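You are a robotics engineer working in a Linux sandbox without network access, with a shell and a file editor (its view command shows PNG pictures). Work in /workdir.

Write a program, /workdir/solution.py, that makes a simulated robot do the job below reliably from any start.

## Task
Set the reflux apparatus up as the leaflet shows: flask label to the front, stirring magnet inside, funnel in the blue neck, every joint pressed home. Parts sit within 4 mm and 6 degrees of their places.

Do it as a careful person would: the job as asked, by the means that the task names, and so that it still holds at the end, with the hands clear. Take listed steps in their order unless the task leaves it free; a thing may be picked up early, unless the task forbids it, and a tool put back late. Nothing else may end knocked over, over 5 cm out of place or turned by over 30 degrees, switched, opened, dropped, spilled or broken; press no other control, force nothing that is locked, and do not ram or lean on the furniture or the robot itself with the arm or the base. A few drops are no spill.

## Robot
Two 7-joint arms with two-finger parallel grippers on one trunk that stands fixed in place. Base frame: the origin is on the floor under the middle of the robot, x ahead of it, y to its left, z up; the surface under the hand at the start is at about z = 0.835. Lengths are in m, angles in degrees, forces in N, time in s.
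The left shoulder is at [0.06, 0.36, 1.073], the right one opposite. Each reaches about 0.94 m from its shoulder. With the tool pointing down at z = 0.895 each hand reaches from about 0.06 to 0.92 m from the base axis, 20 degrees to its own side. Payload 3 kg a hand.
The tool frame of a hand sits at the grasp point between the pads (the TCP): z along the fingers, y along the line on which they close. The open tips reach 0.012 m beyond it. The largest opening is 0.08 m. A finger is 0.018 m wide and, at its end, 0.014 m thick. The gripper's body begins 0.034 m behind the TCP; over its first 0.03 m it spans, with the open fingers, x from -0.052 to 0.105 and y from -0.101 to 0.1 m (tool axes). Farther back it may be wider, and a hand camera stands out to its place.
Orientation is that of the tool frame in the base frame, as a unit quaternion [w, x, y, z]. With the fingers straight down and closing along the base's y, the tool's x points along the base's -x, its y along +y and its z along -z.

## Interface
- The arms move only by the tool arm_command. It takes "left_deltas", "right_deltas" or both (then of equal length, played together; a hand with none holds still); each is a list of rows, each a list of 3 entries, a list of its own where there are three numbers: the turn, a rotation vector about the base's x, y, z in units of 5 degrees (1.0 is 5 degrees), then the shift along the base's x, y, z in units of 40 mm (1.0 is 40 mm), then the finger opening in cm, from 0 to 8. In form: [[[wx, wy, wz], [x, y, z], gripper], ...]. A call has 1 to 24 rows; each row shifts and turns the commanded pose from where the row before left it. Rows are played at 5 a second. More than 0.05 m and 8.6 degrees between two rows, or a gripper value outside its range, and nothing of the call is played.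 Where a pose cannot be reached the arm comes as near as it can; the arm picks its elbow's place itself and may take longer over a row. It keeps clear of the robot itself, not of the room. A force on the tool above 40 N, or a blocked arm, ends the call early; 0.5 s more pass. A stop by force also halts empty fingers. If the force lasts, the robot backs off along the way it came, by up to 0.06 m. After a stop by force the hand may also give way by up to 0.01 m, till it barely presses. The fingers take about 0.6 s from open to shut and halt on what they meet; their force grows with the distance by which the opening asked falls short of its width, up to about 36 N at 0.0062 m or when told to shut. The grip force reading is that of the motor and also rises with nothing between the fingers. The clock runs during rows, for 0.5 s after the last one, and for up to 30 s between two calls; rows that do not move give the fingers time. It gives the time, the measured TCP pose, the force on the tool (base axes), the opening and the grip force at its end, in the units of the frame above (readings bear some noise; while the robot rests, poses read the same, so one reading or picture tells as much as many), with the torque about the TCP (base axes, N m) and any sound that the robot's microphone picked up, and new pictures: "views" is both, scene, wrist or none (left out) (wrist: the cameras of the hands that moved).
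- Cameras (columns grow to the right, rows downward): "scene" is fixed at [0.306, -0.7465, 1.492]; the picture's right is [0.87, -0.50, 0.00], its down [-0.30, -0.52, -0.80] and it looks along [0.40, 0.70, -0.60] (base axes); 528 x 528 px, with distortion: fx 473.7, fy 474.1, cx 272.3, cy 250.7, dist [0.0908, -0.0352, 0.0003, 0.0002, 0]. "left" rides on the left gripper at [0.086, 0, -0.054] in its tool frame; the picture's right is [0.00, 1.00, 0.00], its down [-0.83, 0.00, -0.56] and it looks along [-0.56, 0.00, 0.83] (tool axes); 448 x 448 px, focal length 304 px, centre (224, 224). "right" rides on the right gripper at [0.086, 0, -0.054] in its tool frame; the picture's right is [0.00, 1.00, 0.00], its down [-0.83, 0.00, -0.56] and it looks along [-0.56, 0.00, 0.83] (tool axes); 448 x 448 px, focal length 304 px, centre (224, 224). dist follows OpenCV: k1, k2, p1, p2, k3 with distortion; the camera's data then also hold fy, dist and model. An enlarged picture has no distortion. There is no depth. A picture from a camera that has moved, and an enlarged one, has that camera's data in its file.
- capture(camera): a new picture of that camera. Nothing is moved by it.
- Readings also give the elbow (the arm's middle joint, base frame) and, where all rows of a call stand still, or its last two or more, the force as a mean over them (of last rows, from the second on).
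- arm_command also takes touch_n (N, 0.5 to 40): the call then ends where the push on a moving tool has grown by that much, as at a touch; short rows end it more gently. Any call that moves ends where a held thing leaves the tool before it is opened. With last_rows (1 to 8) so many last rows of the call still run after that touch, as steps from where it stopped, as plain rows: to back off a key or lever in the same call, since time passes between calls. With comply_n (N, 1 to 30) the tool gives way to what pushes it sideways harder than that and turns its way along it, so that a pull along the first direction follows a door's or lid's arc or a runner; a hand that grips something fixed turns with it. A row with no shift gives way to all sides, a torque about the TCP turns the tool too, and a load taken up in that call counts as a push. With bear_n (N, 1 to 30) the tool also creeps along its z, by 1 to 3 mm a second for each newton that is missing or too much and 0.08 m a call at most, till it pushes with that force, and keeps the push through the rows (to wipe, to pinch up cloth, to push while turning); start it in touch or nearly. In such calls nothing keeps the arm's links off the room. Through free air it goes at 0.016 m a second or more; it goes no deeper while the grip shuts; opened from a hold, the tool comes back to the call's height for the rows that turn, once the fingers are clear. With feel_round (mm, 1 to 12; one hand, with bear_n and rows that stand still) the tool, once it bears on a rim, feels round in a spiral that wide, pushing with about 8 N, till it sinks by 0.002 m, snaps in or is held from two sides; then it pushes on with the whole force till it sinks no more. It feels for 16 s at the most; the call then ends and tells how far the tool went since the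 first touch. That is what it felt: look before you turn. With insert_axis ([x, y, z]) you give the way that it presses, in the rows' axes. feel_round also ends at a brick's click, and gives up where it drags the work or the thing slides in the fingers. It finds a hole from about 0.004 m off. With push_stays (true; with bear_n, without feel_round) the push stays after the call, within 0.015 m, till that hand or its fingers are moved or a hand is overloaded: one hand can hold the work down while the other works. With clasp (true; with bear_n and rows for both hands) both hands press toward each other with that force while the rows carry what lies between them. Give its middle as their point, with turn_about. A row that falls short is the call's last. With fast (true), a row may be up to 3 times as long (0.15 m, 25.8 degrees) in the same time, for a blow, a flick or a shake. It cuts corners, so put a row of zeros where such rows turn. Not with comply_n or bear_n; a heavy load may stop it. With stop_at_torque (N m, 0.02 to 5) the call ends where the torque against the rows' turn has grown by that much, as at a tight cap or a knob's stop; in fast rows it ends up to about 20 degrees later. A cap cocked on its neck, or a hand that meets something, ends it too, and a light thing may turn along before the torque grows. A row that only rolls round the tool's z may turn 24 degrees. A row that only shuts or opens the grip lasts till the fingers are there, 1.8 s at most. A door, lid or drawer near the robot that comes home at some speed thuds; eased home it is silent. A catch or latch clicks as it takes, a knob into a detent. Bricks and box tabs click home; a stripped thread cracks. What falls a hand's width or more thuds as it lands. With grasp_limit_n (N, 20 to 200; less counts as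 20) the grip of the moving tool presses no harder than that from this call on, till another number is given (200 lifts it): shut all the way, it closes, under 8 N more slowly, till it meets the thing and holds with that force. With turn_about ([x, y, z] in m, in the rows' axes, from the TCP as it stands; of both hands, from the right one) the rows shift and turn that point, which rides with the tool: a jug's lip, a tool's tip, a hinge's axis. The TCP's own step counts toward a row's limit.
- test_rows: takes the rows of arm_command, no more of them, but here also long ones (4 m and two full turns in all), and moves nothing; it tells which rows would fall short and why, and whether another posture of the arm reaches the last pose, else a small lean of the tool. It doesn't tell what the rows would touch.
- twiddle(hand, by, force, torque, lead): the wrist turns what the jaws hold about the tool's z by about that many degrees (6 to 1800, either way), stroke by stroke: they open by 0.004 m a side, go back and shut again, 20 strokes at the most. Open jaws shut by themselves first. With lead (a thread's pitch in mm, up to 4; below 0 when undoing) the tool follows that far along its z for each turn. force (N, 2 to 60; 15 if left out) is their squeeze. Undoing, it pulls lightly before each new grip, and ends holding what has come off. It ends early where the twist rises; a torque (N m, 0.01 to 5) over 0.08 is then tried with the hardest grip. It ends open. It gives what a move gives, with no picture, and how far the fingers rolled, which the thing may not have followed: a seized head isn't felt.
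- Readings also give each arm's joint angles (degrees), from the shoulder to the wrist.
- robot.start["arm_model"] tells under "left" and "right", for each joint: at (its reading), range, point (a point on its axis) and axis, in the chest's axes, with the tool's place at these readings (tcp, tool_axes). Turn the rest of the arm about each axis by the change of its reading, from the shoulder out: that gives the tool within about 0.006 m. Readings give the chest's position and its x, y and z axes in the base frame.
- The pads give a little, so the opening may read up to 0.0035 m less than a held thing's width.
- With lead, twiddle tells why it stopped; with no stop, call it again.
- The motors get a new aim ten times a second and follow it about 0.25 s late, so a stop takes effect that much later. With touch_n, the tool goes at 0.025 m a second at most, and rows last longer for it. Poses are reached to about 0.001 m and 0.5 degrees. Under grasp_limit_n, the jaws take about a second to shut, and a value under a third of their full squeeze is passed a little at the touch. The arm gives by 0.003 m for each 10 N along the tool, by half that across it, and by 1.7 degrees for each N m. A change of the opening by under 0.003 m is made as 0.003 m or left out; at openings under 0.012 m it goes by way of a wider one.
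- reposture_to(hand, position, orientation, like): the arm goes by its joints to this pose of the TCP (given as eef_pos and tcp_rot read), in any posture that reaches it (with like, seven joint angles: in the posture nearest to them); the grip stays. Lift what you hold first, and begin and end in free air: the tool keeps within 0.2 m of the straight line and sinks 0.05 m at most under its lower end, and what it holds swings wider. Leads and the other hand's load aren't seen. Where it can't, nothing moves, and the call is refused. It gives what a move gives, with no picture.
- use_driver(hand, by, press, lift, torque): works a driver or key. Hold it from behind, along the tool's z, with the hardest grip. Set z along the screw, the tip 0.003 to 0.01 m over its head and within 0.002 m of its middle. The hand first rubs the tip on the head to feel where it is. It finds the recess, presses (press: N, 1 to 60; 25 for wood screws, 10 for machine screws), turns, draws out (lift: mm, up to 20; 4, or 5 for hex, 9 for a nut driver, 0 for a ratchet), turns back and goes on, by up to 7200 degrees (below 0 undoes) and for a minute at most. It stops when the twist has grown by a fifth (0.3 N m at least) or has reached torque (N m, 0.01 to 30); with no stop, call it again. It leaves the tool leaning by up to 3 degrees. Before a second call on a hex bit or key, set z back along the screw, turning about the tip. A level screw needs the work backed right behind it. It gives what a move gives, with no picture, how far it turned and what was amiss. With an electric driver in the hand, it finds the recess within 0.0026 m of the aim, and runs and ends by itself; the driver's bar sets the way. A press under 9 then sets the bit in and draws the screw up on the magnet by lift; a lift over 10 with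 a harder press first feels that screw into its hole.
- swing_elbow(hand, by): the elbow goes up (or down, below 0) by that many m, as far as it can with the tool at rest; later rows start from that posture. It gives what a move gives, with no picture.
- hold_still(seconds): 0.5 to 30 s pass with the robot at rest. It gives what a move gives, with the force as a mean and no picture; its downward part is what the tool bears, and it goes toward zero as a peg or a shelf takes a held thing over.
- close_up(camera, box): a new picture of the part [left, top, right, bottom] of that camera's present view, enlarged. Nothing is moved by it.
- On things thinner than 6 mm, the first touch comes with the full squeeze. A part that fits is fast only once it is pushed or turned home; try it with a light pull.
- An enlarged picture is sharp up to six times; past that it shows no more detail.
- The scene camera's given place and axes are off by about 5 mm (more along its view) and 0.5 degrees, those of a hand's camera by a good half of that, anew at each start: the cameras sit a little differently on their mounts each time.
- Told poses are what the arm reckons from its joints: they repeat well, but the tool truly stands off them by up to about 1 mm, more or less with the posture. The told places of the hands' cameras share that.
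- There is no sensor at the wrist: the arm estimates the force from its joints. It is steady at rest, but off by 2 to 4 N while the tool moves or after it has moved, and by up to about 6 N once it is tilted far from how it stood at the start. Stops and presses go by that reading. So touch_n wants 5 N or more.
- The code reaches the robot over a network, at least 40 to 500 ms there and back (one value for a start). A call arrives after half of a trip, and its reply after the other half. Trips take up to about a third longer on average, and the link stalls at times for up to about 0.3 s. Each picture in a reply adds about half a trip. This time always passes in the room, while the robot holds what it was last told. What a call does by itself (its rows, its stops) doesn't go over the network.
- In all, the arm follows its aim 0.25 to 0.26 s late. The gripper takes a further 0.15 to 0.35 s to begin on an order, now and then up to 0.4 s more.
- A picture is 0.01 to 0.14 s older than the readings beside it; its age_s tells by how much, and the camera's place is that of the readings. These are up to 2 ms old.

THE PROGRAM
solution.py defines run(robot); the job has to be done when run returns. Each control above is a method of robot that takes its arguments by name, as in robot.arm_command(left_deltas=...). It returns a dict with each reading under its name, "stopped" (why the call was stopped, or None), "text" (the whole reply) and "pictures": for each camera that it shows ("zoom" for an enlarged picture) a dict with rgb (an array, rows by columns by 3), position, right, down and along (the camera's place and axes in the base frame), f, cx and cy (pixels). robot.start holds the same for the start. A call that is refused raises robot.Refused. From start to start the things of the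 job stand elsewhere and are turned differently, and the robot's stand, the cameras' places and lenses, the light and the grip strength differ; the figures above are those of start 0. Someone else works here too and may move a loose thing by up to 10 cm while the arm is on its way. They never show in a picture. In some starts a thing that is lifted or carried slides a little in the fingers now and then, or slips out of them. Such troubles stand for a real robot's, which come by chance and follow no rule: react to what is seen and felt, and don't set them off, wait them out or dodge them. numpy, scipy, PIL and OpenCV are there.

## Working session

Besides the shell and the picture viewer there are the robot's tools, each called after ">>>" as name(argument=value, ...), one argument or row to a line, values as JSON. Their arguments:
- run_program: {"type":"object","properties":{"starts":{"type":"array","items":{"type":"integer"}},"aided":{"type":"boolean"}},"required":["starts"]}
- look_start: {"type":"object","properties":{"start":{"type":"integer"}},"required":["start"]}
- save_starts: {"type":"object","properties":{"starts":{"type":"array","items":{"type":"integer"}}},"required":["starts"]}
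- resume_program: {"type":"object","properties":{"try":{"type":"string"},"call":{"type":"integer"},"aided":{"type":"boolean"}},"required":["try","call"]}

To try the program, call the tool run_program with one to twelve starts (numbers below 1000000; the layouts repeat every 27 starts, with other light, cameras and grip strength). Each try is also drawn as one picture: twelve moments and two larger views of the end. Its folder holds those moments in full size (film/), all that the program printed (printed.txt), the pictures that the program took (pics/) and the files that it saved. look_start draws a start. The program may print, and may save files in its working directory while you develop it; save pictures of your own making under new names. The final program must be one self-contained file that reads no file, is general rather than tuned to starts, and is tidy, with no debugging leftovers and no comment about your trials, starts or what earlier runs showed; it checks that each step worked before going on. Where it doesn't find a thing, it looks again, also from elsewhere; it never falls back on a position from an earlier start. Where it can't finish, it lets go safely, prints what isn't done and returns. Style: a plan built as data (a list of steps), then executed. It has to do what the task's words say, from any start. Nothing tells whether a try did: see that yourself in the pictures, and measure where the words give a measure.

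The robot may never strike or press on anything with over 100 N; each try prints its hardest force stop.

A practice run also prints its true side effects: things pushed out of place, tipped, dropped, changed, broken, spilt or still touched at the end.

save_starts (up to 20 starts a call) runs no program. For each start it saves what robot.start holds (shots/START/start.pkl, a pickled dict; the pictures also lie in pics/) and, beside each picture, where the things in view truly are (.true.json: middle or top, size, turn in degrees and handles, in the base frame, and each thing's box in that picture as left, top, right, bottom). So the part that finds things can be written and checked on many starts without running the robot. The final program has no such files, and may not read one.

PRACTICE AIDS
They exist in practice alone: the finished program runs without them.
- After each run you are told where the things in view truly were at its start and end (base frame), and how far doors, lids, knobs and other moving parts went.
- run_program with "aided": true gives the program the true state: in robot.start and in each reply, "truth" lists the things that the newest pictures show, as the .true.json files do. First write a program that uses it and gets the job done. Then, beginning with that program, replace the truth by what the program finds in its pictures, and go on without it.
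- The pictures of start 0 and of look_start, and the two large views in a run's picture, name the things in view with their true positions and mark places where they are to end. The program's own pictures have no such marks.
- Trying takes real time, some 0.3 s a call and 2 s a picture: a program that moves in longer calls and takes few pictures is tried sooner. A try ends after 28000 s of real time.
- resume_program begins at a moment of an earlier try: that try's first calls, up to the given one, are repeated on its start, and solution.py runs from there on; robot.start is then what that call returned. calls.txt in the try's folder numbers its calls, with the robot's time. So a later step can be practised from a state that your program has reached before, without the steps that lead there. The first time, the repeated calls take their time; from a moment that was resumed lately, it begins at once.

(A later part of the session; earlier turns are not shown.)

```bash
cd /workdir && cat src/g_plan.py
```

```text
# ---------------------------------------------------------------- planning

SLIM, WIDE = 8 * MM, 20 * MM
HOVER = 0.07
RIM_OPENING = 0.045
TRUNK = {"trunk": (Shape().box((-200, -200, 0), (200, 200, 1600), NOTHING), np.eye(4))}

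# One way to hold a part at a pose. key is the same for grasps that the part's symmetry makes alike;
# away leads from the tool's pose to where the open hand comes from, and rise to where the part is free.
Hold = collections.namedtuple("Hold", "cost hand key grasp width opening tool q away rise")
Grasps = collections.namedtuple("Grasps", "frames widths costs keys")
Stroke = collections.namedtuple("Stroke", "worth hand tools q")


def round_grasps(name, grips, pitches):
    """For each grasp across a part's axis: the tool's turn, the point between the pads, the width and a cost.

    A thin stem may also be pinched askew; it turns as the pads close.
    """
    for (point, radius), pitch, flip, skew in itertools.product(grips, pitches, (0, 180), (0, 20, -20, 40, -40)):
        lever = np.linalg.norm(point - PARTS[name].shape.middle) * (name != "thermometer")
        if (pitch or not flip) and (skew == 0 or radius < 3 * MM):
            yield (turn(EX, skew) @ turn(EY, pitch) @ DOWN @ turn(EZ, flip), point,
                   2 * radius + 28 * MM * np.tan(np.radians(abs(skew))),
                   2.0 * lever + 0.3 * (np.hypot(*point[:2]) > 0) + 0.002 * pitch + 0.01 * abs(skew))


def end_grasps(name):
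    """The same for the grasps from end to end of a short part."""
    low, high = np.array(PARTS[name].shape.bounds)[:, 2]
    for flip in (90, -90) if high - low < 0.06 else ():
        yield turn(EY, 90) @ DOWN @ turn(EZ, flip), (low + high) / 2 * EZ, high - low, 0.5


@functools.cache
def grasps_of(name, spare=False):
    """The tool frames, in a part's own axes, in which the pads hold it and nothing else of the hand touches it.

    The spare ones are for moving a part that is hard to get at; it cannot be put in its place with them.
    """
    part, rows, rolls = PARTS[name], [], np.arange(0.0, 360, 15)
    if spare:
        kinds = [*round_grasps(name, part.grips, (120, 135)), *round_grasps(name, part.spare, range(50, 131, 20)),
                 *end_grasps(name)]
    else:
        kinds = round_grasps(name, part.grips, range(60, 121, 15) if name == "magnet" else range(0, 106, 15))
    for kind, ((R, point, width, cost), depth) in enumerate(itertools.product(kinds, (0, 3.5, 6.5))):
        if depth == 0 or (depth < 6 or not spare) and (width < 0.028 or name == "dial"):
            rows += [(frame(r, point - r[:, 2] * (PAD + depth * MM)), width, cost + 0.04 * depth,
                      (spare, kind, roll if part.period == 360 else 0)) for r, roll in zip(turn(EZ, rolls) @ R, rolls)]
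    frames, widths, costs, keys = zip(*rows)
    frames, widths, costs = np.array(frames), np.array(widths), np.array(costs)
    fits = np.flatnonzero(World().plus(name, np.eye(4)).hand_gap(frames, widths + 3 * MM, MM) > 0.4 * MM)
    return Grasps(frames[fits], widths[fits], costs[fits], [keys[k] for k in fits])


def squeezed(grasp):
    """The grasp that comes about when the closing pads have turned the part's axis into their plane."""
    closing = grasp[:3, 1]
    if abs(closing[2]) > 0.9:
        return grasp
    level = unit(closing * (1, 1, 0))
    R = turn(np.cross(closing, level) + 1e-12, angle_between(closing, level))
    return turned_about(grasp, R, apply(grasp, 1.5 * PAD * EZ))


def upright_roll(name, T):
    """A pose of a part that may be held at any roll, rolled so that its x axis points upward."""
    return T if PARTS[name].period == 360 else frame(axes_from(T[:3, 2], EZ), T[:3, 3])


def carried(name, before, after):
    """The least motion that takes a part from one pose to another that looks the same as the second."""
    if PARTS[name].period == 360:
        return after @ inverse(before)
    middle = PARTS[name].shape.middle * EZ
    R = turn(np.cross(before[:3, 2], after[:3, 2]) + 1e-12, angle_between(before[:3, 2], after[:3, 2]))
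    return frame(R, apply(after, middle) - R @ apply(before, middle))


def corners(tools):
    """Of a series of poses, the first, the last and those at which the way changes."""
    steps = inverse(tools[:-1]) @ tools[1:]
    return tools[np.r_[True, abs(steps[1:] - steps[:-1]).max((1, 2)) > 0.005, True]]


def chosen(grasps, keys):
    picked = [k for k, key in enumerate(grasps.keys) if key in keys]
    return Grasps(*(column[picked] for column in grasps[:3]), [grasps.keys[k] for k in picked])


def as_held(name, grasp, width):
    """A grasp that the hand has, turned in each way that the part's symmetry allows."""
    period = PARTS[name].period or 10
    frames = frame(turn(EZ, np.arange(0, 360, period))) @ grasp
    return Grasps(frames, np.full(len(frames), width), np.zeros(len(frames)), [None] * len(frames))


def best_pair(first, second):
    """The cheapest two holds, one of each list, that are the same grasp of the same hand."""
    best = {(hold.hand, hold.key): hold for hold in reversed(second)}
    pairs = [(hold, best[hold.hand, hold.key]) for hold in first if (hold.hand, hold.key) in best]
    return min(pairs, key=lambda pair: pair[0].cost + pair[1].cost, default=None)


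class Planner:
    """Grasps, viewpoints and routes that keep the arms clear of what is known."""

    def __init__(self, arms):
        self.arms = arms
        self.rng = np.random.default_rng(2)

    def arm_gap(self, hand, q, world):
        centres, radii = self.arms[hand].balls(q)
        return world.clearance(centres, radii, 0.04)

    def postures(self, hand, world, tools, offsets=()):
        """The easiest posture for each pose from which the tool can also move by each offset, and its cost."""
        arm = self.arms[hand]
        q, cost = arm.postures(tools, 4)
        for offset in (None, *offsets):
            n, k = np.nonzero(np.isfinite(cost))
            there, strain = q[n, k], 0
            if offset is not None:
                there, strain = arm.follow(there, shifted(tools[n], np.broadcast_to(offset, (len(tools), 3))[n]))
            gap = self.arm_gap(hand, there, world)
            cost[n, k] += np.where(gap > 8 * MM, 0.4 * strain + 0.3 * ramp(gap, 0.04, 0.008), np.inf)
        best = cost.argmin(1)
        return q[np.arange(len(q)), best], cost.min(1)

    def holds(self, name, T, grasps, world, rise, hands=HANDS, least=1.2 * MM):
        """The ways to hold a part at a pose and to raise it from there, the cheapest first."""
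        world = world.without(name)
        above, tools = world.without("counter"), T @ grasps.frames
        k = np.flatnonzero((tools[:, 2, 2] < 0.3) & (tools[:, 2, 3] > TABLE))
        k = k[world.only("counter").hand_gap(tools[k], grasps.widths[k] + WIDE, 2 * MM) > least]
        gap = np.full(len(k), 0.012)
        for height in np.linspace(0, rise, 2 + int(rise / 0.035)):
            gap = np.minimum(gap, above.hand_gap(shifted(tools[k], height * EZ), grasps.widths[k] + SLIM, 0.012))
            k, gap = k[gap > least], gap[gap > least]
        away, opening = np.zeros((len(k), 3)), np.zeros(len(k))
        for (margin, room), upward in itertools.product(((WIDE, 3 * MM), (SLIM, least)), (False, True)):
            todo = np.flatnonzero(opening == 0)
            way = HOVER * (np.tile(EZ, (len(k), 1)) if upward else -tools[k, :3, 2])
            for share in (0, 0.15, 0.3, 0.65, 1):
                poses, openings = shifted(tools[k[todo]], share * way[todo]), grasps.widths[k[todo]] + margin
                free = above.hand_gap(poses, openings, 4 * MM) > np.minimum(gap[todo], room) - 0.1 * MM
                free[free] = World().plus(name, T).hand_gap(poses[free], openings[free], MM) > 0.3 * MM
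                todo = todo[free]
            away[todo], opening[todo] = way[todo], grasps.widths[k[todo]] + margin
        k, gap, away, opening = (column[opening > 0] for column in (k, gap, away, opening))
        base = grasps.costs[k] + 0.8 * ramp(gap, 0.012, 0.001) ** 2 + 0.15 * (opening < grasps.widths[k] + WIDE)
        holds = []
        for hand in hands if len(k) else ():
            q, cost = self.postures(hand, world, tools[k], (away, rise * EZ))
            holds += [Hold(base[i] + 0.6 * cost[i], hand, grasps.keys[k[i]], grasps.frames[k[i]], grasps.widths[k[i]],
                           opening[i], tools[k[i]], q[i], away[i], rise) for i in np.flatnonzero(np.isfinite(cost))]
        return sorted(holds, key=lambda hold: hold.cost)

    def stroke(self, series, world, opening):
        """Of several series of tool poses, the part of one that a hand can best follow from its start."""
        best = None
        for tools, worth in series:
            clear = world.hand_gap(np.r_[[backed(tools[0], HOVER), backed(tools[0], HOVER / 2)], tools], opening, 4 * MM)
            tools = tools[:max(0, np.r_[clear > 2 * MM, False].argmin() - 2)]
            for hand in HANDS if len(tools) > 1 else ():
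                (q,), (cost,) = self.postures(hand, world, tools[:1], [-HOVER * tools[0, :3, 2]])
                there = q
                for count, tool in enumerate(tools[1:] if np.isfinite(cost) else (), 2):
                    there, strain = self.arms[hand].follow(there, tool)
                    if strain > 0.8 or self.arm_gap(hand, there, world) < 8 * MM:
                        break
                    cost = max(cost, strain)
                    if best is None or worth[count - 1] - 0.3 * cost > best.worth:
                        best = Stroke(worth[count - 1] - 0.3 * cost, hand, tools[:count], q)
        return best

    def slides(self, name, T, world):
        """Ways to slide a lying part along its axis and to turn it that end where there is room to take it.

        Each is a series of level frames at the part's thickest place; the shortest come first.
        """
        part, others = PARTS[name], world.without(name, "counter")
        point, radius = max(part.grips, key=lambda grip: (grip[1], -np.linalg.norm(grip[0] - part.shape.middle)))
        start = frame(turn(EZ, heading(T[:3, 2])), apply(T, point))
        skin = part.shape.skin(0.006)
        body = apply(inverse(start) @ T, skin[::1 + len(skin) // 150])
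        least = min(others.clearance(apply(start, body)) - 1.5 * MM, 0.0)
        steps = np.array([frame(p=0.01 * EX), frame(p=-0.01 * EX), frame(turn(EZ, 15)), frame(turn(EZ, -15))])
        takes = frame(turn(EZ, [0, 180]) @ DOWN, 7 * MM * EZ)
        paths, seen = [[start]], set()
        for _ in range(26):
            ends = (np.array([path[-1] for path in paths])[:, None] @ steps).reshape(-1, 4, 4)
            fresh = []
            for k, end in enumerate(ends):
                cell = (*np.rint((end[:2, 3] - start[:2, 3]) / 0.009), round(heading(end[:3, 0] @ start[:3, :3]) / 15) % 24)
                if cell not in seen and on_counter(world, end[:3, 3], min(0.04, edge_gap(world, start[:3, 3]) - MM)):
                    seen.add(cell)
                    fresh.append(k)
            fresh = np.array(fresh, int)
            fresh = fresh[others.clearance(apply(ends[fresh], body), cap=2 * MM) > least]
            if len(fresh) == 0:
                return
            paths = [paths[k // 4] + [ends[k]] for k in fresh]
            room = others.hand_gap((ends[fresh, None] @ takes).reshape(-1, 4, 4), 2 * radius + WIDE, 6 * MM)
            roomy = (room.reshape(-1, 2).max(1) > 5 * MM) & (ends[fresh, 0, 3] < 0.82)
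            yield from (shifted(np.array(path), (TABLE + 2 * radius - start[2, 3]) * EZ)
                        for path, fine in zip(paths, roomy) if fine)

    def nudge(self, name, T, world):
        """A stroke of the shut fingertips, pressed on a lying part, that brings it toward a roomier place."""
        best, spins = None, turn(EZ, [90, -90, 60, -60, 120, -120, 30, -30, 150, -150, 0, 180]) @ DOWN
        paths = list(itertools.islice(self.slides(name, T, world), 0, 30, 3))
        for lean, path in itertools.product((0, 12, 24), paths):
            worth = np.linspace(0, 1, len(path)) + (np.arange(len(path)) == len(path) - 1) - 0.01 * lean
            series = [(backed(frame(turn(EY, -lean) @ path[:, :3, :3] @ spin, path[:, :3, 3]), TIP), worth - 0.03 * (k // 2))
                      for k, spin in enumerate(spins)]
            stroke = self.stroke(series, world.without(name), 0)
            if stroke and (best is None or stroke.worth > best.worth):
                best = stroke
            if best and best.worth > 1.2:
                break
        return best

    def haul(self, start, goal, world):
        """A stroke that takes the block by its rim toward a pose."""
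        def left(T):
            return np.dot(separation(T, goal), (10, 1 / 60))
        others, series = world.without("block"), []
        skin = PARTS["block"].shape.skin(0.012)
        rims = [frame(turn(EZ, angle)) @ frame(turn(EZ, flip) @ DOWN, (0.056, 0, 0.033))
                for angle in (0, 90, 180, 270) for flip in (90, -90)]
        for end in (goal, frame(start[:3, :3], goal[:3, 3]), blend(frame(start[:3, :3], goal[:3, 3]), goal, 0.3)):
            poses = np.array([blend(start, end, share) for share in np.linspace(0, 1, 2 + int(8 * left(start)))])
            gaps = others.without("counter").clearance(apply(poses, skin))
            poses = poses[:np.r_[gaps > min(gaps[0] - 2 * MM, 2 * MM), False].argmin()]
            series += [(poses @ rim, [left(start) - left(T) + (left(T) < 0.01) for T in poses]) for rim in rims]
        return self.stroke(series, others, RIM_OPENING)

    def spots(self, name, T, world, keep_off):
        """Poses in which to put a part down on the counter with room around it, the handiest first."""
        part, room = PARTS[name], world.pose("racks")[:3, 3]
        roll = angle_about(T[:3, 2], axes_from(T[:3, 2], EZ)[:, 0], T[:3, 0]) if part.period == 360 else 0
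        lying = axes_from(turn(EY, part.lying[-1]) @ EZ, EZ) @ turn(EZ, {"stopper": 22.5}.get(name, roll))
        if name in ("funnel", "condenser"):
            lying = axes_from(EX, EZ) @ turn(EZ, 90 if roll > 0 else -90)
        stands = name in ("flask", "sleeve")
        turns = turn(EZ, np.arange(0, 360, 30))[:, None] @ np.array([lying, np.eye(3)][:1 + stands])
        turns = turns.reshape(-1, 3, 3)
        skin = part.shape.skin(0.008)
        heights = room[2] - (turns @ part.shape.skin(0.003).T)[:, 2].min(1)
        places = room[:2] + grid(-0.04, 0.33, -0.14, 0.7, 0.03)
        others = world.without(name, "counter")
        places = places[others.clearance(np.c_[places, np.full(len(places), TABLE + 0.012)][:, None], cap=0.05) > 0.035]
        origins = np.c_[-(turns @ (part.shape.middle * EZ))[:, :2], heights]
        poses = frame(turns, np.c_[places, np.zeros(len(places))][:, None] + origins).reshape(-1, 4, 4)
        points = apply(poses, skin[::1 + len(skin) // 120])
        gap = others.joined(keep_off).clearance(points, cap=0.06)
        inside = (points[..., :2].min(1) - room[:2] - (COUNTER_FRONT, COUNTER_END)).min(1)
        middles = apply(poses, part.shape.middle)
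        cost = (ramp(gap, 0.06, 0.015) + ramp(inside, 0.06, 0.02) + 3 * np.maximum(middles[:, 0] - 0.66, 0)
                + 1.5 * np.maximum(abs(middles[:, 1]) - 0.3, 0) + 0.1 * self.rng.random(len(poses)))
        order = [k for k in np.argsort(cost) if gap[k] > 0.015 and inside[k] > 0.02]
        uses, picked = collections.Counter(), []
        for k in order:
            if uses[k % len(turns)] < 3 and all(np.linalg.norm(middles[k] - middles[j]) > 0.08
                                                for j in picked if (j - k) % len(turns) == 0):
                uses[k % len(turns)] += 1
                picked.append(k)
        return [(poses[k], cost[k]) for k in picked]

    def relay(self, name, T, picks, seats, world, keep_off):
        """A hold and a spot to put the part down at, from where it can best go on to one of the seats, if any."""
        def alike(holds):
            return chosen(grasps_of(name, holds[0].key[0]), list(dict.fromkeys(hold.key for hold in holds))[:40])
        best, found = (np.inf, None, None), 0
        for pose, cost in self.spots(name, T, world, keep_off) if picks else ():
            if cost > best[0] or found >= 5:
                break
            first = best_pair(picks, self.holds(name, shifted(pose, 1.5 * MM * EZ), alike(picks), world, 0.05))
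            if first:
                second = best_pair(self.holds(name, pose, alike(seats), world, 0.05), seats) if seats else ()
                found += second is not None
                cost += sum(hold.cost for hold in first) + (20 if second is None else sum(hold.cost for hold in second))
                best = min(best, (cost, first[0], pose), key=lambda option: option[0])
        return best

    def viewpoints(self, hand, points, world, screens, distances, elevations):
        """Tool poses from which the hand's camera sees the points: costs, bearings, poses and postures."""
        target, cameras, bearings, costs = np.mean(points, 0), [], [], []
        for bearing, elevation in itertools.product(range(0, 360, 15), elevations):
            R = turn(EZ, bearing) @ turn(EY, elevation) @ axes_from(EX, -EY)
            eye = target - distances[0] * R[:, 2]
            hidden = np.mean(first_hits(screens, eye, unit(points - eye))
                             < np.linalg.norm(points - eye, axis=1) - 4 * MM)
            behind = target + R[:, 2] * (target[2] - TABLE) / -R[2, 2]
            glare = not on_counter(world, behind) or np.min(first_hits(
                [world.things[name] for name in ("leaflet", "balance", "racks")], target, R[None, :, 2])) < 9
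            if hidden < 0.5:
                for distance, roll in itertools.product(distances, (0, 45, -45, 90, -90, 135, -135, 180)):
                    cameras.append(frame(R @ turn(EZ, roll), target - distance * R[:, 2]))
                    bearings.append(bearing)
                    costs.append(4 * hidden + 0.5 * glare + 2 * (distance - distances[0]))
        tools = np.reshape(cameras, (-1, 4, 4)) @ inverse(MOUNT)
        gap = world.hand_gap(tools, 0.08)
        k = np.flatnonzero(gap > 0.018)
        q, strain = self.postures(hand, world, tools[k])
        fine = np.isfinite(strain)
        return (np.array(costs)[k] + strain)[fine], np.array(bearings)[k][fine], tools[k][fine], q[fine]

    def view_sets(self, hand, q_now, points, world, screens, distances=(0.24, 0.31), elevations=(20, 35, 50)):
        """Pairs of viewpoints that look from well apart, the best first."""
        costs, bearings, tools, q = self.viewpoints(hand, points, world, screens, distances, elevations)
        k = np.argsort(costs + 0.002 * abs(q - q_now).max(1))[:400]
        costs, bearings, tools, q = costs[k], bearings[k], tools[k], q[k]
        apart = abs(np.sin(np.radians(bearings[:, None] - bearings)))
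        total = (costs[:, None] + costs + 2.5 * (1 - apart) + 0.004 * abs(q[:, None] - q).max(2)
                 + 0.002 * abs(q - q_now).max(1)[:, None] + np.where(apart < 0.45, np.inf, 0))
        pairs = []
        while len(pairs) < 6 and total.size and np.isfinite(total.min()):
            i, j = np.unravel_index(total.argmin(), total.shape)
            pairs.append([(tools[i], q[i]), (tools[j], q[j])])
            total[np.ix_(abs(q - q[i]).max(1) < 40, abs(q - q[j]).max(1) < 40)] = np.inf
        return pairs

    def route(self, hand, start, goal, world, opening, load=None):
        """Postures that lead from one posture to another, with the load (points in tool axes) kept low."""
        arm = self.arms[hand]
        point = np.zeros(3) if load is None else load.mean(0)
        ends = apply(arm.pose(np.array([start, goal])), point)
        s = np.linspace(0, 1, int(np.clip(abs(goal - start).max() / 4 + np.linalg.norm(ends[1] - ends[0]) / 0.02, 8, 70)))
        arch = np.minimum(np.sin(np.pi * s) * 1.8, 1)[:, None]
        eased = (s * s * (3 - 2 * s))[:, None]

        def gaps(q):
            tools = arm.pose(q)
            gap = np.minimum(world.hand_gap(tools, opening), self.arm_gap(hand, q, world.without("trunk")))
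            return gap if load is None else np.minimum(gap, world.clearance(apply(tools, load), cap=0.02))

        first, last = gaps(np.array([start, goal])) - 2.5 * MM
        if last < -4 * MM:
            return None
        brink = min(edge_gap(world, ends).min(), 0.03) - 5 * MM if load is not None else -np.inf
        best = (-np.inf, None)
        bulges = [(0, 0, lift) for lift in (0, 0.03, 0.06, 0.1)]
        bulges += [(-back, side, lift) for lift in (0, 0.05, 0.1, 0.16, 0.24) for back in (0, 0.08, 0.16)
                   for side in (0, 0.08 * SIDE[hand], -0.08 * SIDE[hand]) if back or side or lift > 0.1]
        for k, bulge in enumerate(bulges + list(self.rng.uniform((-0.25, -0.2, 0), (0.05, 0.2, 0.3), (80, 3)))):
            swing = self.rng.standard_normal(7) * (0, 0, 20, 0, 35, 25, 35) * (k >= len(bulges))
            share = eased if k else s[:, None]
            q = start + (goal - start) * share + np.sin(np.pi * s)[:, None] * swing
            q = arm.nudge(q, point, ends[0] + (ends[1] - ends[0]) * share + arch * bulge)
            q[0], q[-1] = start, goal
            track = apply(arm.pose(q), point)
            if abs(np.diff(q, axis=0)).max() > 20 or (k < 60 and edge_gap(world, track).min() < brink):
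                continue
            run = np.r_[0, np.cumsum(np.linalg.norm(np.diff(track, axis=0), axis=1))]
            need = np.minimum(0.017, np.minimum(first + 0.15 * run, last + 0.15 * (run[-1] - run)))
            spare = (gaps(q) - need).min()
            if spare >= 0:
                return q
            best = max(best, (spare, q), key=lambda option: option[0])
        return best[1] if best[0] > -6 * MM else None


def first_hits(things, eye, rays):
    """The distance along each ray to the first of the placed shapes."""
    return np.min([shape.cast(apply(inverse(T), eye), rays @ T[:3, :3])[0] for shape, T in things]
                  + [np.full(len(rays), 9.0)], 0)


def edge_gap(world, point):
    """How far a point lies within the counter's edges."""
    x, y = np.moveaxis(point[..., :2] - world.pose("racks")[:2, 3], -1, 0)
    return np.min([x - COUNTER_FRONT, 0.5 - x, y - COUNTER_END, 1.2 - y], 0)


def on_counter(world, point, margin=0.0):
    return edge_gap(world, point) > margin
```

```bash
cd /workdir && cat src/h_rig.py src/i_bench.py
```

```text
# ---------------------------------------------------------------- the robot

OPEN = 0.08
FINGER_BOXES = ([10, 290, 160, 440], [288, 290, 438, 440])


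class Trouble(Exception):
    """Something did not go as planned; the step may be tried again."""


class NoWay(Trouble):
    """An arm cannot get to a pose; nothing has been touched."""


class Replan(Trouble):
    """A closer look has shown that the move has to be planned anew."""


class Rig:
    """The robot's readings, cameras and plain motions."""

    def __init__(self, robot):
        self.robot, self.readings = robot, dict(robot.start)
        self.arms = {hand: Arm(robot.start, hand) for hand in HANDS}
        self.lenses = {hand: Lens() for hand in HANDS}
        self.aim = {hand: self.tool(hand) for hand in HANDS}
        self.jaws = {hand: OPEN for hand in HANDS}
        self.heard = ""

    def call(self, control, **arguments):
        reply = getattr(self.robot, control)(**arguments)
        self.readings.update(reply)
        self.heard += str(reply.get("heard") or "")
        return reply

    def tool(self, hand):
        w, x, y, z = self.readings[hand + "_tcp_rot"]
        return frame(Rotation.from_quat([x, y, z, w]).as_matrix(), self.readings[hand + "_eef_pos"])

    def joints(self, hand):
        return np.array(self.readings[hand + "_joint angles"], float)

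    def width(self, hand):
        return self.readings[hand + "_grip_width"]

    def force(self, hand):
        return np.array(self.readings[hand + "_ft_force"], float)

    def body(self, hand):
        """One arm and its hand as things to keep clear of."""
        return {hand + " arm": (Balls(*self.arms[hand].balls(self.joints(hand))), np.eye(4)),
                hand + " hand": (hand_shape(2 * round(self.width(hand) / MM / 2)), self.tool(hand))}

    def move(self, hand, goal, step=0.02, rest=0, **options):
        """Move the tool in a straight line, by so far in a row, and then rest for some rows. Gives the last reply."""
        start = self.aim[hand]
        distance, angle = separation(start, goal)
        count = int(max(1, np.ceil(distance / step), np.ceil(angle / (200 * step))))
        spin = np.degrees(rotvec(goal[:3, :3] @ start[:3, :3].T)) / 5 / count
        shift = (goal[:3, 3] - start[:3, 3]) / 0.04 / count
        rows = [[spin.tolist(), shift.tolist(), self.jaws[hand] * 100]] * count + self.still(hand) * rest
        for first in range(0, len(rows), 24):
            reply = self.call("arm_command", **{hand + "_deltas": rows[first:first + 24]}, **options)
            if reply["stopped"]:
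                self.aim[hand] = self.tool(hand)
                return reply
        self.aim[hand] = goal
        return reply

    def still(self, hand):
        return [[[0, 0, 0], [0, 0, 0], self.jaws[hand] * 100]]

    def grip(self, hand, opening, **options):
        """Open or shut the fingers and give their opening."""
        self.jaws[hand] = float(np.clip(opening, 0, OPEN))
        self.call("arm_command", **{hand + "_deltas": self.still(hand) * 4}, **options)
        return self.width(hand)

    def trim(self, hand, goal, point):
        """Shift the aim till a point of the tool truly stands where the goal has it."""
        for _ in range(4):
            error = apply(goal, point) - apply(self.tool(hand), point)
            if np.linalg.norm(error) < 0.3 * MM or np.linalg.norm(error) > 4 * MM:
                return
            self.move(hand, shifted(self.aim[hand], 0.8 * error), rest=1)

    def relax(self, hand):
        """Take the load off the tool."""
        self.move(hand, self.tool(hand), 0.01, rest=1)

    def travel(self, hand, path, goal):
        """Follow a path of postures by the joints, in legs that keep close to it, and end at the goal."""
        arm, at = self.arms[hand], 0
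        while at < len(path) - 1:
            to = at + 1
            while to < len(path) - 1 and self.straight(arm, path[at:to + 2]):
                to += 1
            pose = goal if to == len(path) - 1 else arm.pose(path[to])
            try:
                reply = self.call("reposture_to", hand=hand, position=pose[:3, 3].tolist(), like=path[to].tolist(),
                                  orientation=np.roll(Rotation.from_matrix(pose[:3, :3]).as_quat(), 1).tolist())
            except self.robot.Refused as refusal:
                raise NoWay(f"the {hand} arm could not go its way ({refusal})")
            self.aim[hand] = self.tool(hand) if reply["stopped"] else pose
            if reply["stopped"]:
                raise Trouble(f"the {hand} arm was stopped on its way ({reply['stopped']})")
            at = to

    @staticmethod
    def straight(arm, path):
        """Whether turning the joints evenly from the first posture to the last stays near the ones between."""
        span = path[-1] - path[0]
        even = path[0] + np.clip((path - path[0]) @ span / (span @ span + 1e-9), 0, 1)[:, None] * span
        corners = np.array([(0, 0, 0.05), (0.1, 0.1, -0.06), (0.1, -0.1, -0.06)])
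        stray = np.linalg.norm(apply(arm.pose(even), corners) - apply(arm.pose(path), corners), axis=-1)
        return abs(span).max() < 60 and stray.max() < 7 * MM

    def look(self, hand, centre=None, radius=0.0, box=None):
        """A view from a hand's camera: the whole picture, or a close-up of a box or of a ball in the room."""
        if centre is not None:
            x, y, depth = apply(inverse(self.tool(hand) @ MOUNT), centre)
            half = int(np.clip(304 * radius / max(depth, 0.02), 38, 224))
            u, v = np.clip(np.array([x, y]) * 304 / max(depth, 0.02) + 224, half, 448 - half).astype(int).tolist()
            box = [u - half, v - half, u + half, v + half] if half < 200 else None
        if box:
            picture = self.call("close_up", camera=hand, box=box)["pictures"]["zoom"]
        else:
            picture = self.call("capture", camera=hand)["pictures"][hand]
        fingers = hand_shape(round(self.width(hand) / MM), False), self.tool(hand)
        return View(picture, self.tool(hand)[:3, 3], self.lenses[hand], [fingers, *self.body(OTHER[hand]).values()])

    def calibrate(self, views, close_ups):
        """Find how the hands' cameras truly sit, and set the given views (hand, view) right."""
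        for hand in HANDS:
            self.lenses[hand].tcp = find_tcp([view for side, view in views if side == hand], close_ups[hand], self.width(hand))
        for hand, R in find_turns(views, self.lenses).items():
            self.lenses[hand].turn = R
        for hand, view in views:
            view.pose = self.lenses[hand].pose(view.told_axes, view.tcp)


# ---------------------------------------------------------------- keeping track of things

PARK = {hand: frame(DOWN, (0.40, 0.42 * SIDE[hand], 1.2)) for hand in HANDS}
STATIONS = {hand: [frame(turn(EZ, yaw) @ DOWN, (x, y, 1.14)) for x, y, yaw in stations] for hand, stations in (
    ("right", [(0.56, -0.50, 0), (0.56, -0.22, 0), (0.69, -0.10, -90), (0.70, -0.36, -90), (0.70, -0.40, 0),
               (0.70, -0.58, 90), (0.70, -0.30, 90), (0.69, -0.12, 20)]),
    ("left", [(0.56, 0.27, 0), (0.56, 0.0, 0), (0.69, 0.08, 90), (0.70, 0.22, 0), (0.70, 0.36, -90), (0.69, 0.10, -90)]))}
SURE, PLAUSIBLE = 0.42, 0.28

Held = collections.namedtuple("Held", "hand name grasp width")


class Bench:
    """Knows where things are, looks for them again when they have moved, and takes the arms past them."""

    def __init__(self, robot):
        self.rig = Rig(robot)
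        self.planner = Planner(self.rig.arms)
        self.world = World()
        self.tower = ["block"]
        self.lost = set()
        self.held = None

    def loose(self):
        return [name for name in PARTS if name in self.world.things and name not in self.tower]

    def middle(self, name):
        return apply(self.world.pose(name), PARTS[name].shape.middle)

    def held_pose(self):
        return self.rig.tool(self.held.hand) @ inverse(self.held.grasp)

    def put(self, name, T):
        """Note a part's pose; the whole tower goes along with any of its parts."""
        if name in self.tower and name in self.world.things:
            change = T @ inverse(self.world.pose(name))
            for other in self.tower:
                self.world.put(other, change @ self.world.pose(other))
        self.world.put(name, T)

    def around(self, hand):
        """All that a hand has to keep clear of."""
        world = self.world.joined(self.rig.body(OTHER[hand]))
        return world.plus(self.held.name, self.held_pose()) if self.held and self.held.hand != hand else world

    def go(self, hand, tool, q):
        """Take a hand, and what it holds, to a pose with about this posture."""
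        load = None
        if self.held and self.held.hand == hand:
            skin = PARTS[self.held.name].shape.skin(0.008)
            load = apply(inverse(self.held.grasp), skin[::1 + len(skin) // 200])
        path = self.planner.route(hand, self.rig.joints(hand), self.rig.arms[hand].follow(q, tool)[0],
                                  self.around(hand).joined(TRUNK), self.rig.width(hand), load)
        if path is None:
            raise NoWay(f"the {hand} hand finds no free way")
        self.rig.travel(hand, path, tool)
        self.rig.move(hand, tool)

    def reach(self, hand, tool):
        """Take a hand to a pose in its easiest posture."""
        (q,), (cost,) = self.planner.postures(hand, self.around(hand), tool[None])
        if not np.isfinite(cost):
            raise NoWay(f"the {hand} hand cannot reach a pose")
        self.go(hand, tool, q)

    def park(self, hand):
        if separation(self.rig.tool(hand), PARK[hand])[0] > 0.02:
            self.reach(hand, PARK[hand])

    def survey(self):
        """Look over the whole counter, set the cameras right and find the room and the parts."""
        views, close_ups = [], {hand: [] for hand in HANDS}
        for hand, stations in STATIONS.items():
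            self.rig.move(OTHER[hand], PARK[OTHER[hand]], 0.04)
            for k, station in enumerate(stations):
                self.rig.move(hand, station, 0.04, rest=1)
                views.append((hand, self.rig.look(hand)))
                close_ups[hand] += [self.rig.look(hand, box=box) for box in FINGER_BOXES if k in (1, 2)]
        self.rig.move(hand, PARK[hand], 0.04)
        self.rig.calibrate(views, close_ups)
        views = [view for _, view in views]
        racks = Search(views, World()).racks()
        if racks.quality < 0.3:
            raise Trouble("the racks are not to be seen")
        self.world = World({name: (shape, racks.pose) for name, shape in FURNITURE.items()})
        self.world.things["leaflet"] = (LEAFLET, Search(views, self.world).leaflet().pose)
        self.lost = set(PARTS)
        self.search(list(PARTS), views)
        self.find_lost()

    def search(self, names, views, region=None):
        """Search views for lost parts. One that shows only faintly is noted, but stays lost."""
        gone = [*names, *self.tower] if "block" in names else names
        search = Search(views, self.world.without(*gone))
        for name in names:
            fit, merit = search.block() if name == "block" else search.part(name, region)
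            if merit > (SURE if name in self.world.things else PLAUSIBLE):
                self.put(name, fit.pose)
                search.world.put(name, fit.pose)
                search.explain(name)
            if merit > SURE:
                self.lost.discard(name)

    def find_lost(self):
        """Look for each lost part near where it last was, and then all over the counter."""
        for name in [name for name in PARTS if name in self.lost and name in self.world.things]:
            centre, views = self.middle(name) * (1, 1, 0) + (TABLE + 0.02) * EZ, []
            for view in self.views_of(centre):
                views.append(view)
                if len(views) in (3, 6):
                    self.search([name], views, (centre, 0.2))
                if name not in self.lost:
                    break
        if self.lost:
            self.search([name for name in PARTS if name in self.lost], list(self.views_of_all()))
        if self.lost:
            raise Trouble("not to be found: " + ", ".join(sorted(self.lost)))

    def free_hands(self):
        return [hand for hand in HANDS if not (self.held and self.held.hand == hand)]

    def views_of(self, centre):
        """Up to six views of a place from all round, taken as they are asked for."""
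        hand = max(self.free_hands(), key=lambda hand: SIDE[hand] * centre[1])
        if not self.held:
            self.park(OTHER[hand])
        self.rig.grip(hand, OPEN)
        world, taken = self.around(hand), []
        costs, bearings, tools, q = self.planner.viewpoints(hand, centre + 0.03 * np.vstack([np.eye(3), -np.eye(3)[:2]]), world,
                                                            screens_for(None, world), (0.26, 0.33), (45, 65))
        while len(taken) < 6 and len(costs) and np.isfinite(costs.min()):
            crowding = sum(ramp(abs(wrap(bearings - bearing)), 110, 0) for bearing in taken)
            k = np.argmin(costs + 3 * crowding + 0.004 * abs(q - self.rig.joints(hand)).max(1))
            costs[abs(q - q[k]).max(1) < 25] = np.inf
            with contextlib.suppress(NoWay):
                self.go(hand, tools[k], q[k])
                taken.append(bearings[k])
                yield self.rig.look(hand)

    def views_of_all(self):
        """Views of the whole counter, each from a little beside the survey's station."""
        for hand in self.free_hands():
            if not self.held:
                self.park(OTHER[hand])
            self.rig.grip(hand, OPEN)
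            for station in STATIONS[hand]:
                station = shifted(station, self.planner.rng.uniform(-0.03, 0.03, 3))
                if self.around(hand).hand_gap(station[None], OPEN)[0] > 0.018:
                    with contextlib.suppress(NoWay):
                        self.reach(hand, station)
                        yield self.rig.look(hand)

    def look_at(self, hand, name, T):
        """A close view of a part at a pose."""
        shape = PARTS[name].shape
        return self.rig.look(hand, apply(T, shape.middle), shape.extent + 0.015)

    def confirm(self, hand, name, shift=2.5 * MM):
        """See that a part is where it is thought to be, and note its exact pose; else it is lost."""
        T = self.world.pose(name)
        views = [self.look_at(hand, name, T)]
        fits = [refit(name, start, views, self.world, shift) for start in variants(name, T)]
        fit = max(fits, key=lambda fit: fit.quality + 0.08 * (fit is fits[0]))
        if fit.quality < SURE:
            self.lost.add(name)
            raise Trouble(f"the {name} is not where it was")
        self.put(name, fit.pose)

    def fit_held(self, views, shift, tilt):
        """Measure how the held part sits between the pads. Gives the fit's quality."""
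        hand, name, _, _ = self.held
        T, tool, part = self.held_pose(), self.rig.tool(hand), PARTS[name]
        axes, pivot = axes_from(T[:3, 2], tool[:3, 1]), apply(inverse(T), apply(tool, PAD * EZ))
        roll = roll_error(name, 2.0) if part.period == 360 else max(part.period / 3, 0.01)
        fits = [fit_pose(part.shape, start, views, np.multiply(shift, (0.6, 1, 1)), [tilt, 0.4 * tilt, roll],
                         screens_for(name, self.world), axes, apply(inverse(start) @ T, pivot))
                for start in variants(name, T)]
        fit = max(fits, key=lambda fit: fit.quality + 0.1 * (fit is fits[0]))
        if fit.quality > PLAUSIBLE:
            self.held = self.held._replace(grasp=inverse(fit.pose) @ tool)
        return fit.quality

    def stations(self, name, T, host_top):
        """Pairs of viewpoints from which the other hand sees a held part and its host."""
        hand, shape = OTHER[self.held.hand], PARTS[name].shape
        tip = apply(T, shape.bounds[0] * EZ) if name != "magnet" else T[:3, 3]
        points = np.array([host_top, host_top + 4 * MM * EZ, tip, tip + 8 * MM * EZ, apply(T, shape.middle)])
        world = self.around(hand)
        screens = screens_for(name, world.without(PARTS[name].host, "flask", "block"))
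        return self.planner.view_sets(hand, self.rig.joints(hand), points, world, screens)

    def observe(self, name, stations, mouth):
        """Measure with the other hand's camera how the held part stands over its host."""
        hand, host, groups = OTHER[self.held.hand], PARTS[name].host, []
        shape, T = PARTS[name].shape, self.held_pose()
        low, high = mouth - 0.04 * EZ, apply(T, shape.bounds[1] * EZ)
        radius = max(np.linalg.norm(high - low) / 2 + 0.01, 0.085 * (host in ("block", "flask")))
        for tool, q in stations:
            self.go(hand, tool, q)
            groups.append([self.rig.look(hand, (low + high) / 2, radius)])
            if radius > 0.07 and name != "flask":
                groups[-1].append(self.rig.look(hand, mouth + 0.01 * EZ, 0.035))
        views = [view for group in groups for view in group]
        others = [*screens_for(host, self.world), (shape, T)]
        fit = fit_upright(host, self.world.pose(host), views, others, 3 * MM)
        if fit.quality < PLAUSIBLE:
            self.lost.add("block")
            raise Trouble(f"the {host} is not where it was")
        self.put(host, fit.pose)
        for group in groups:
            offset = fit_pose(PARTS[host].shape, fit.pose, group[-1:], [MM, MM, 0.01 * MM], 0.01, others,
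                              group[0].pose[:3, :3]).pose[:3, 3] - fit.pose[:3, 3]
            for view in group:
                view.pose = shifted(view.pose, -offset)
        if self.fit_held(views, 2.5 * MM, 4) < SURE and self.fit_held(views, 6 * MM, 12) < PLAUSIBLE:
            raise Trouble(f"the {name} does not show in the hand")
```

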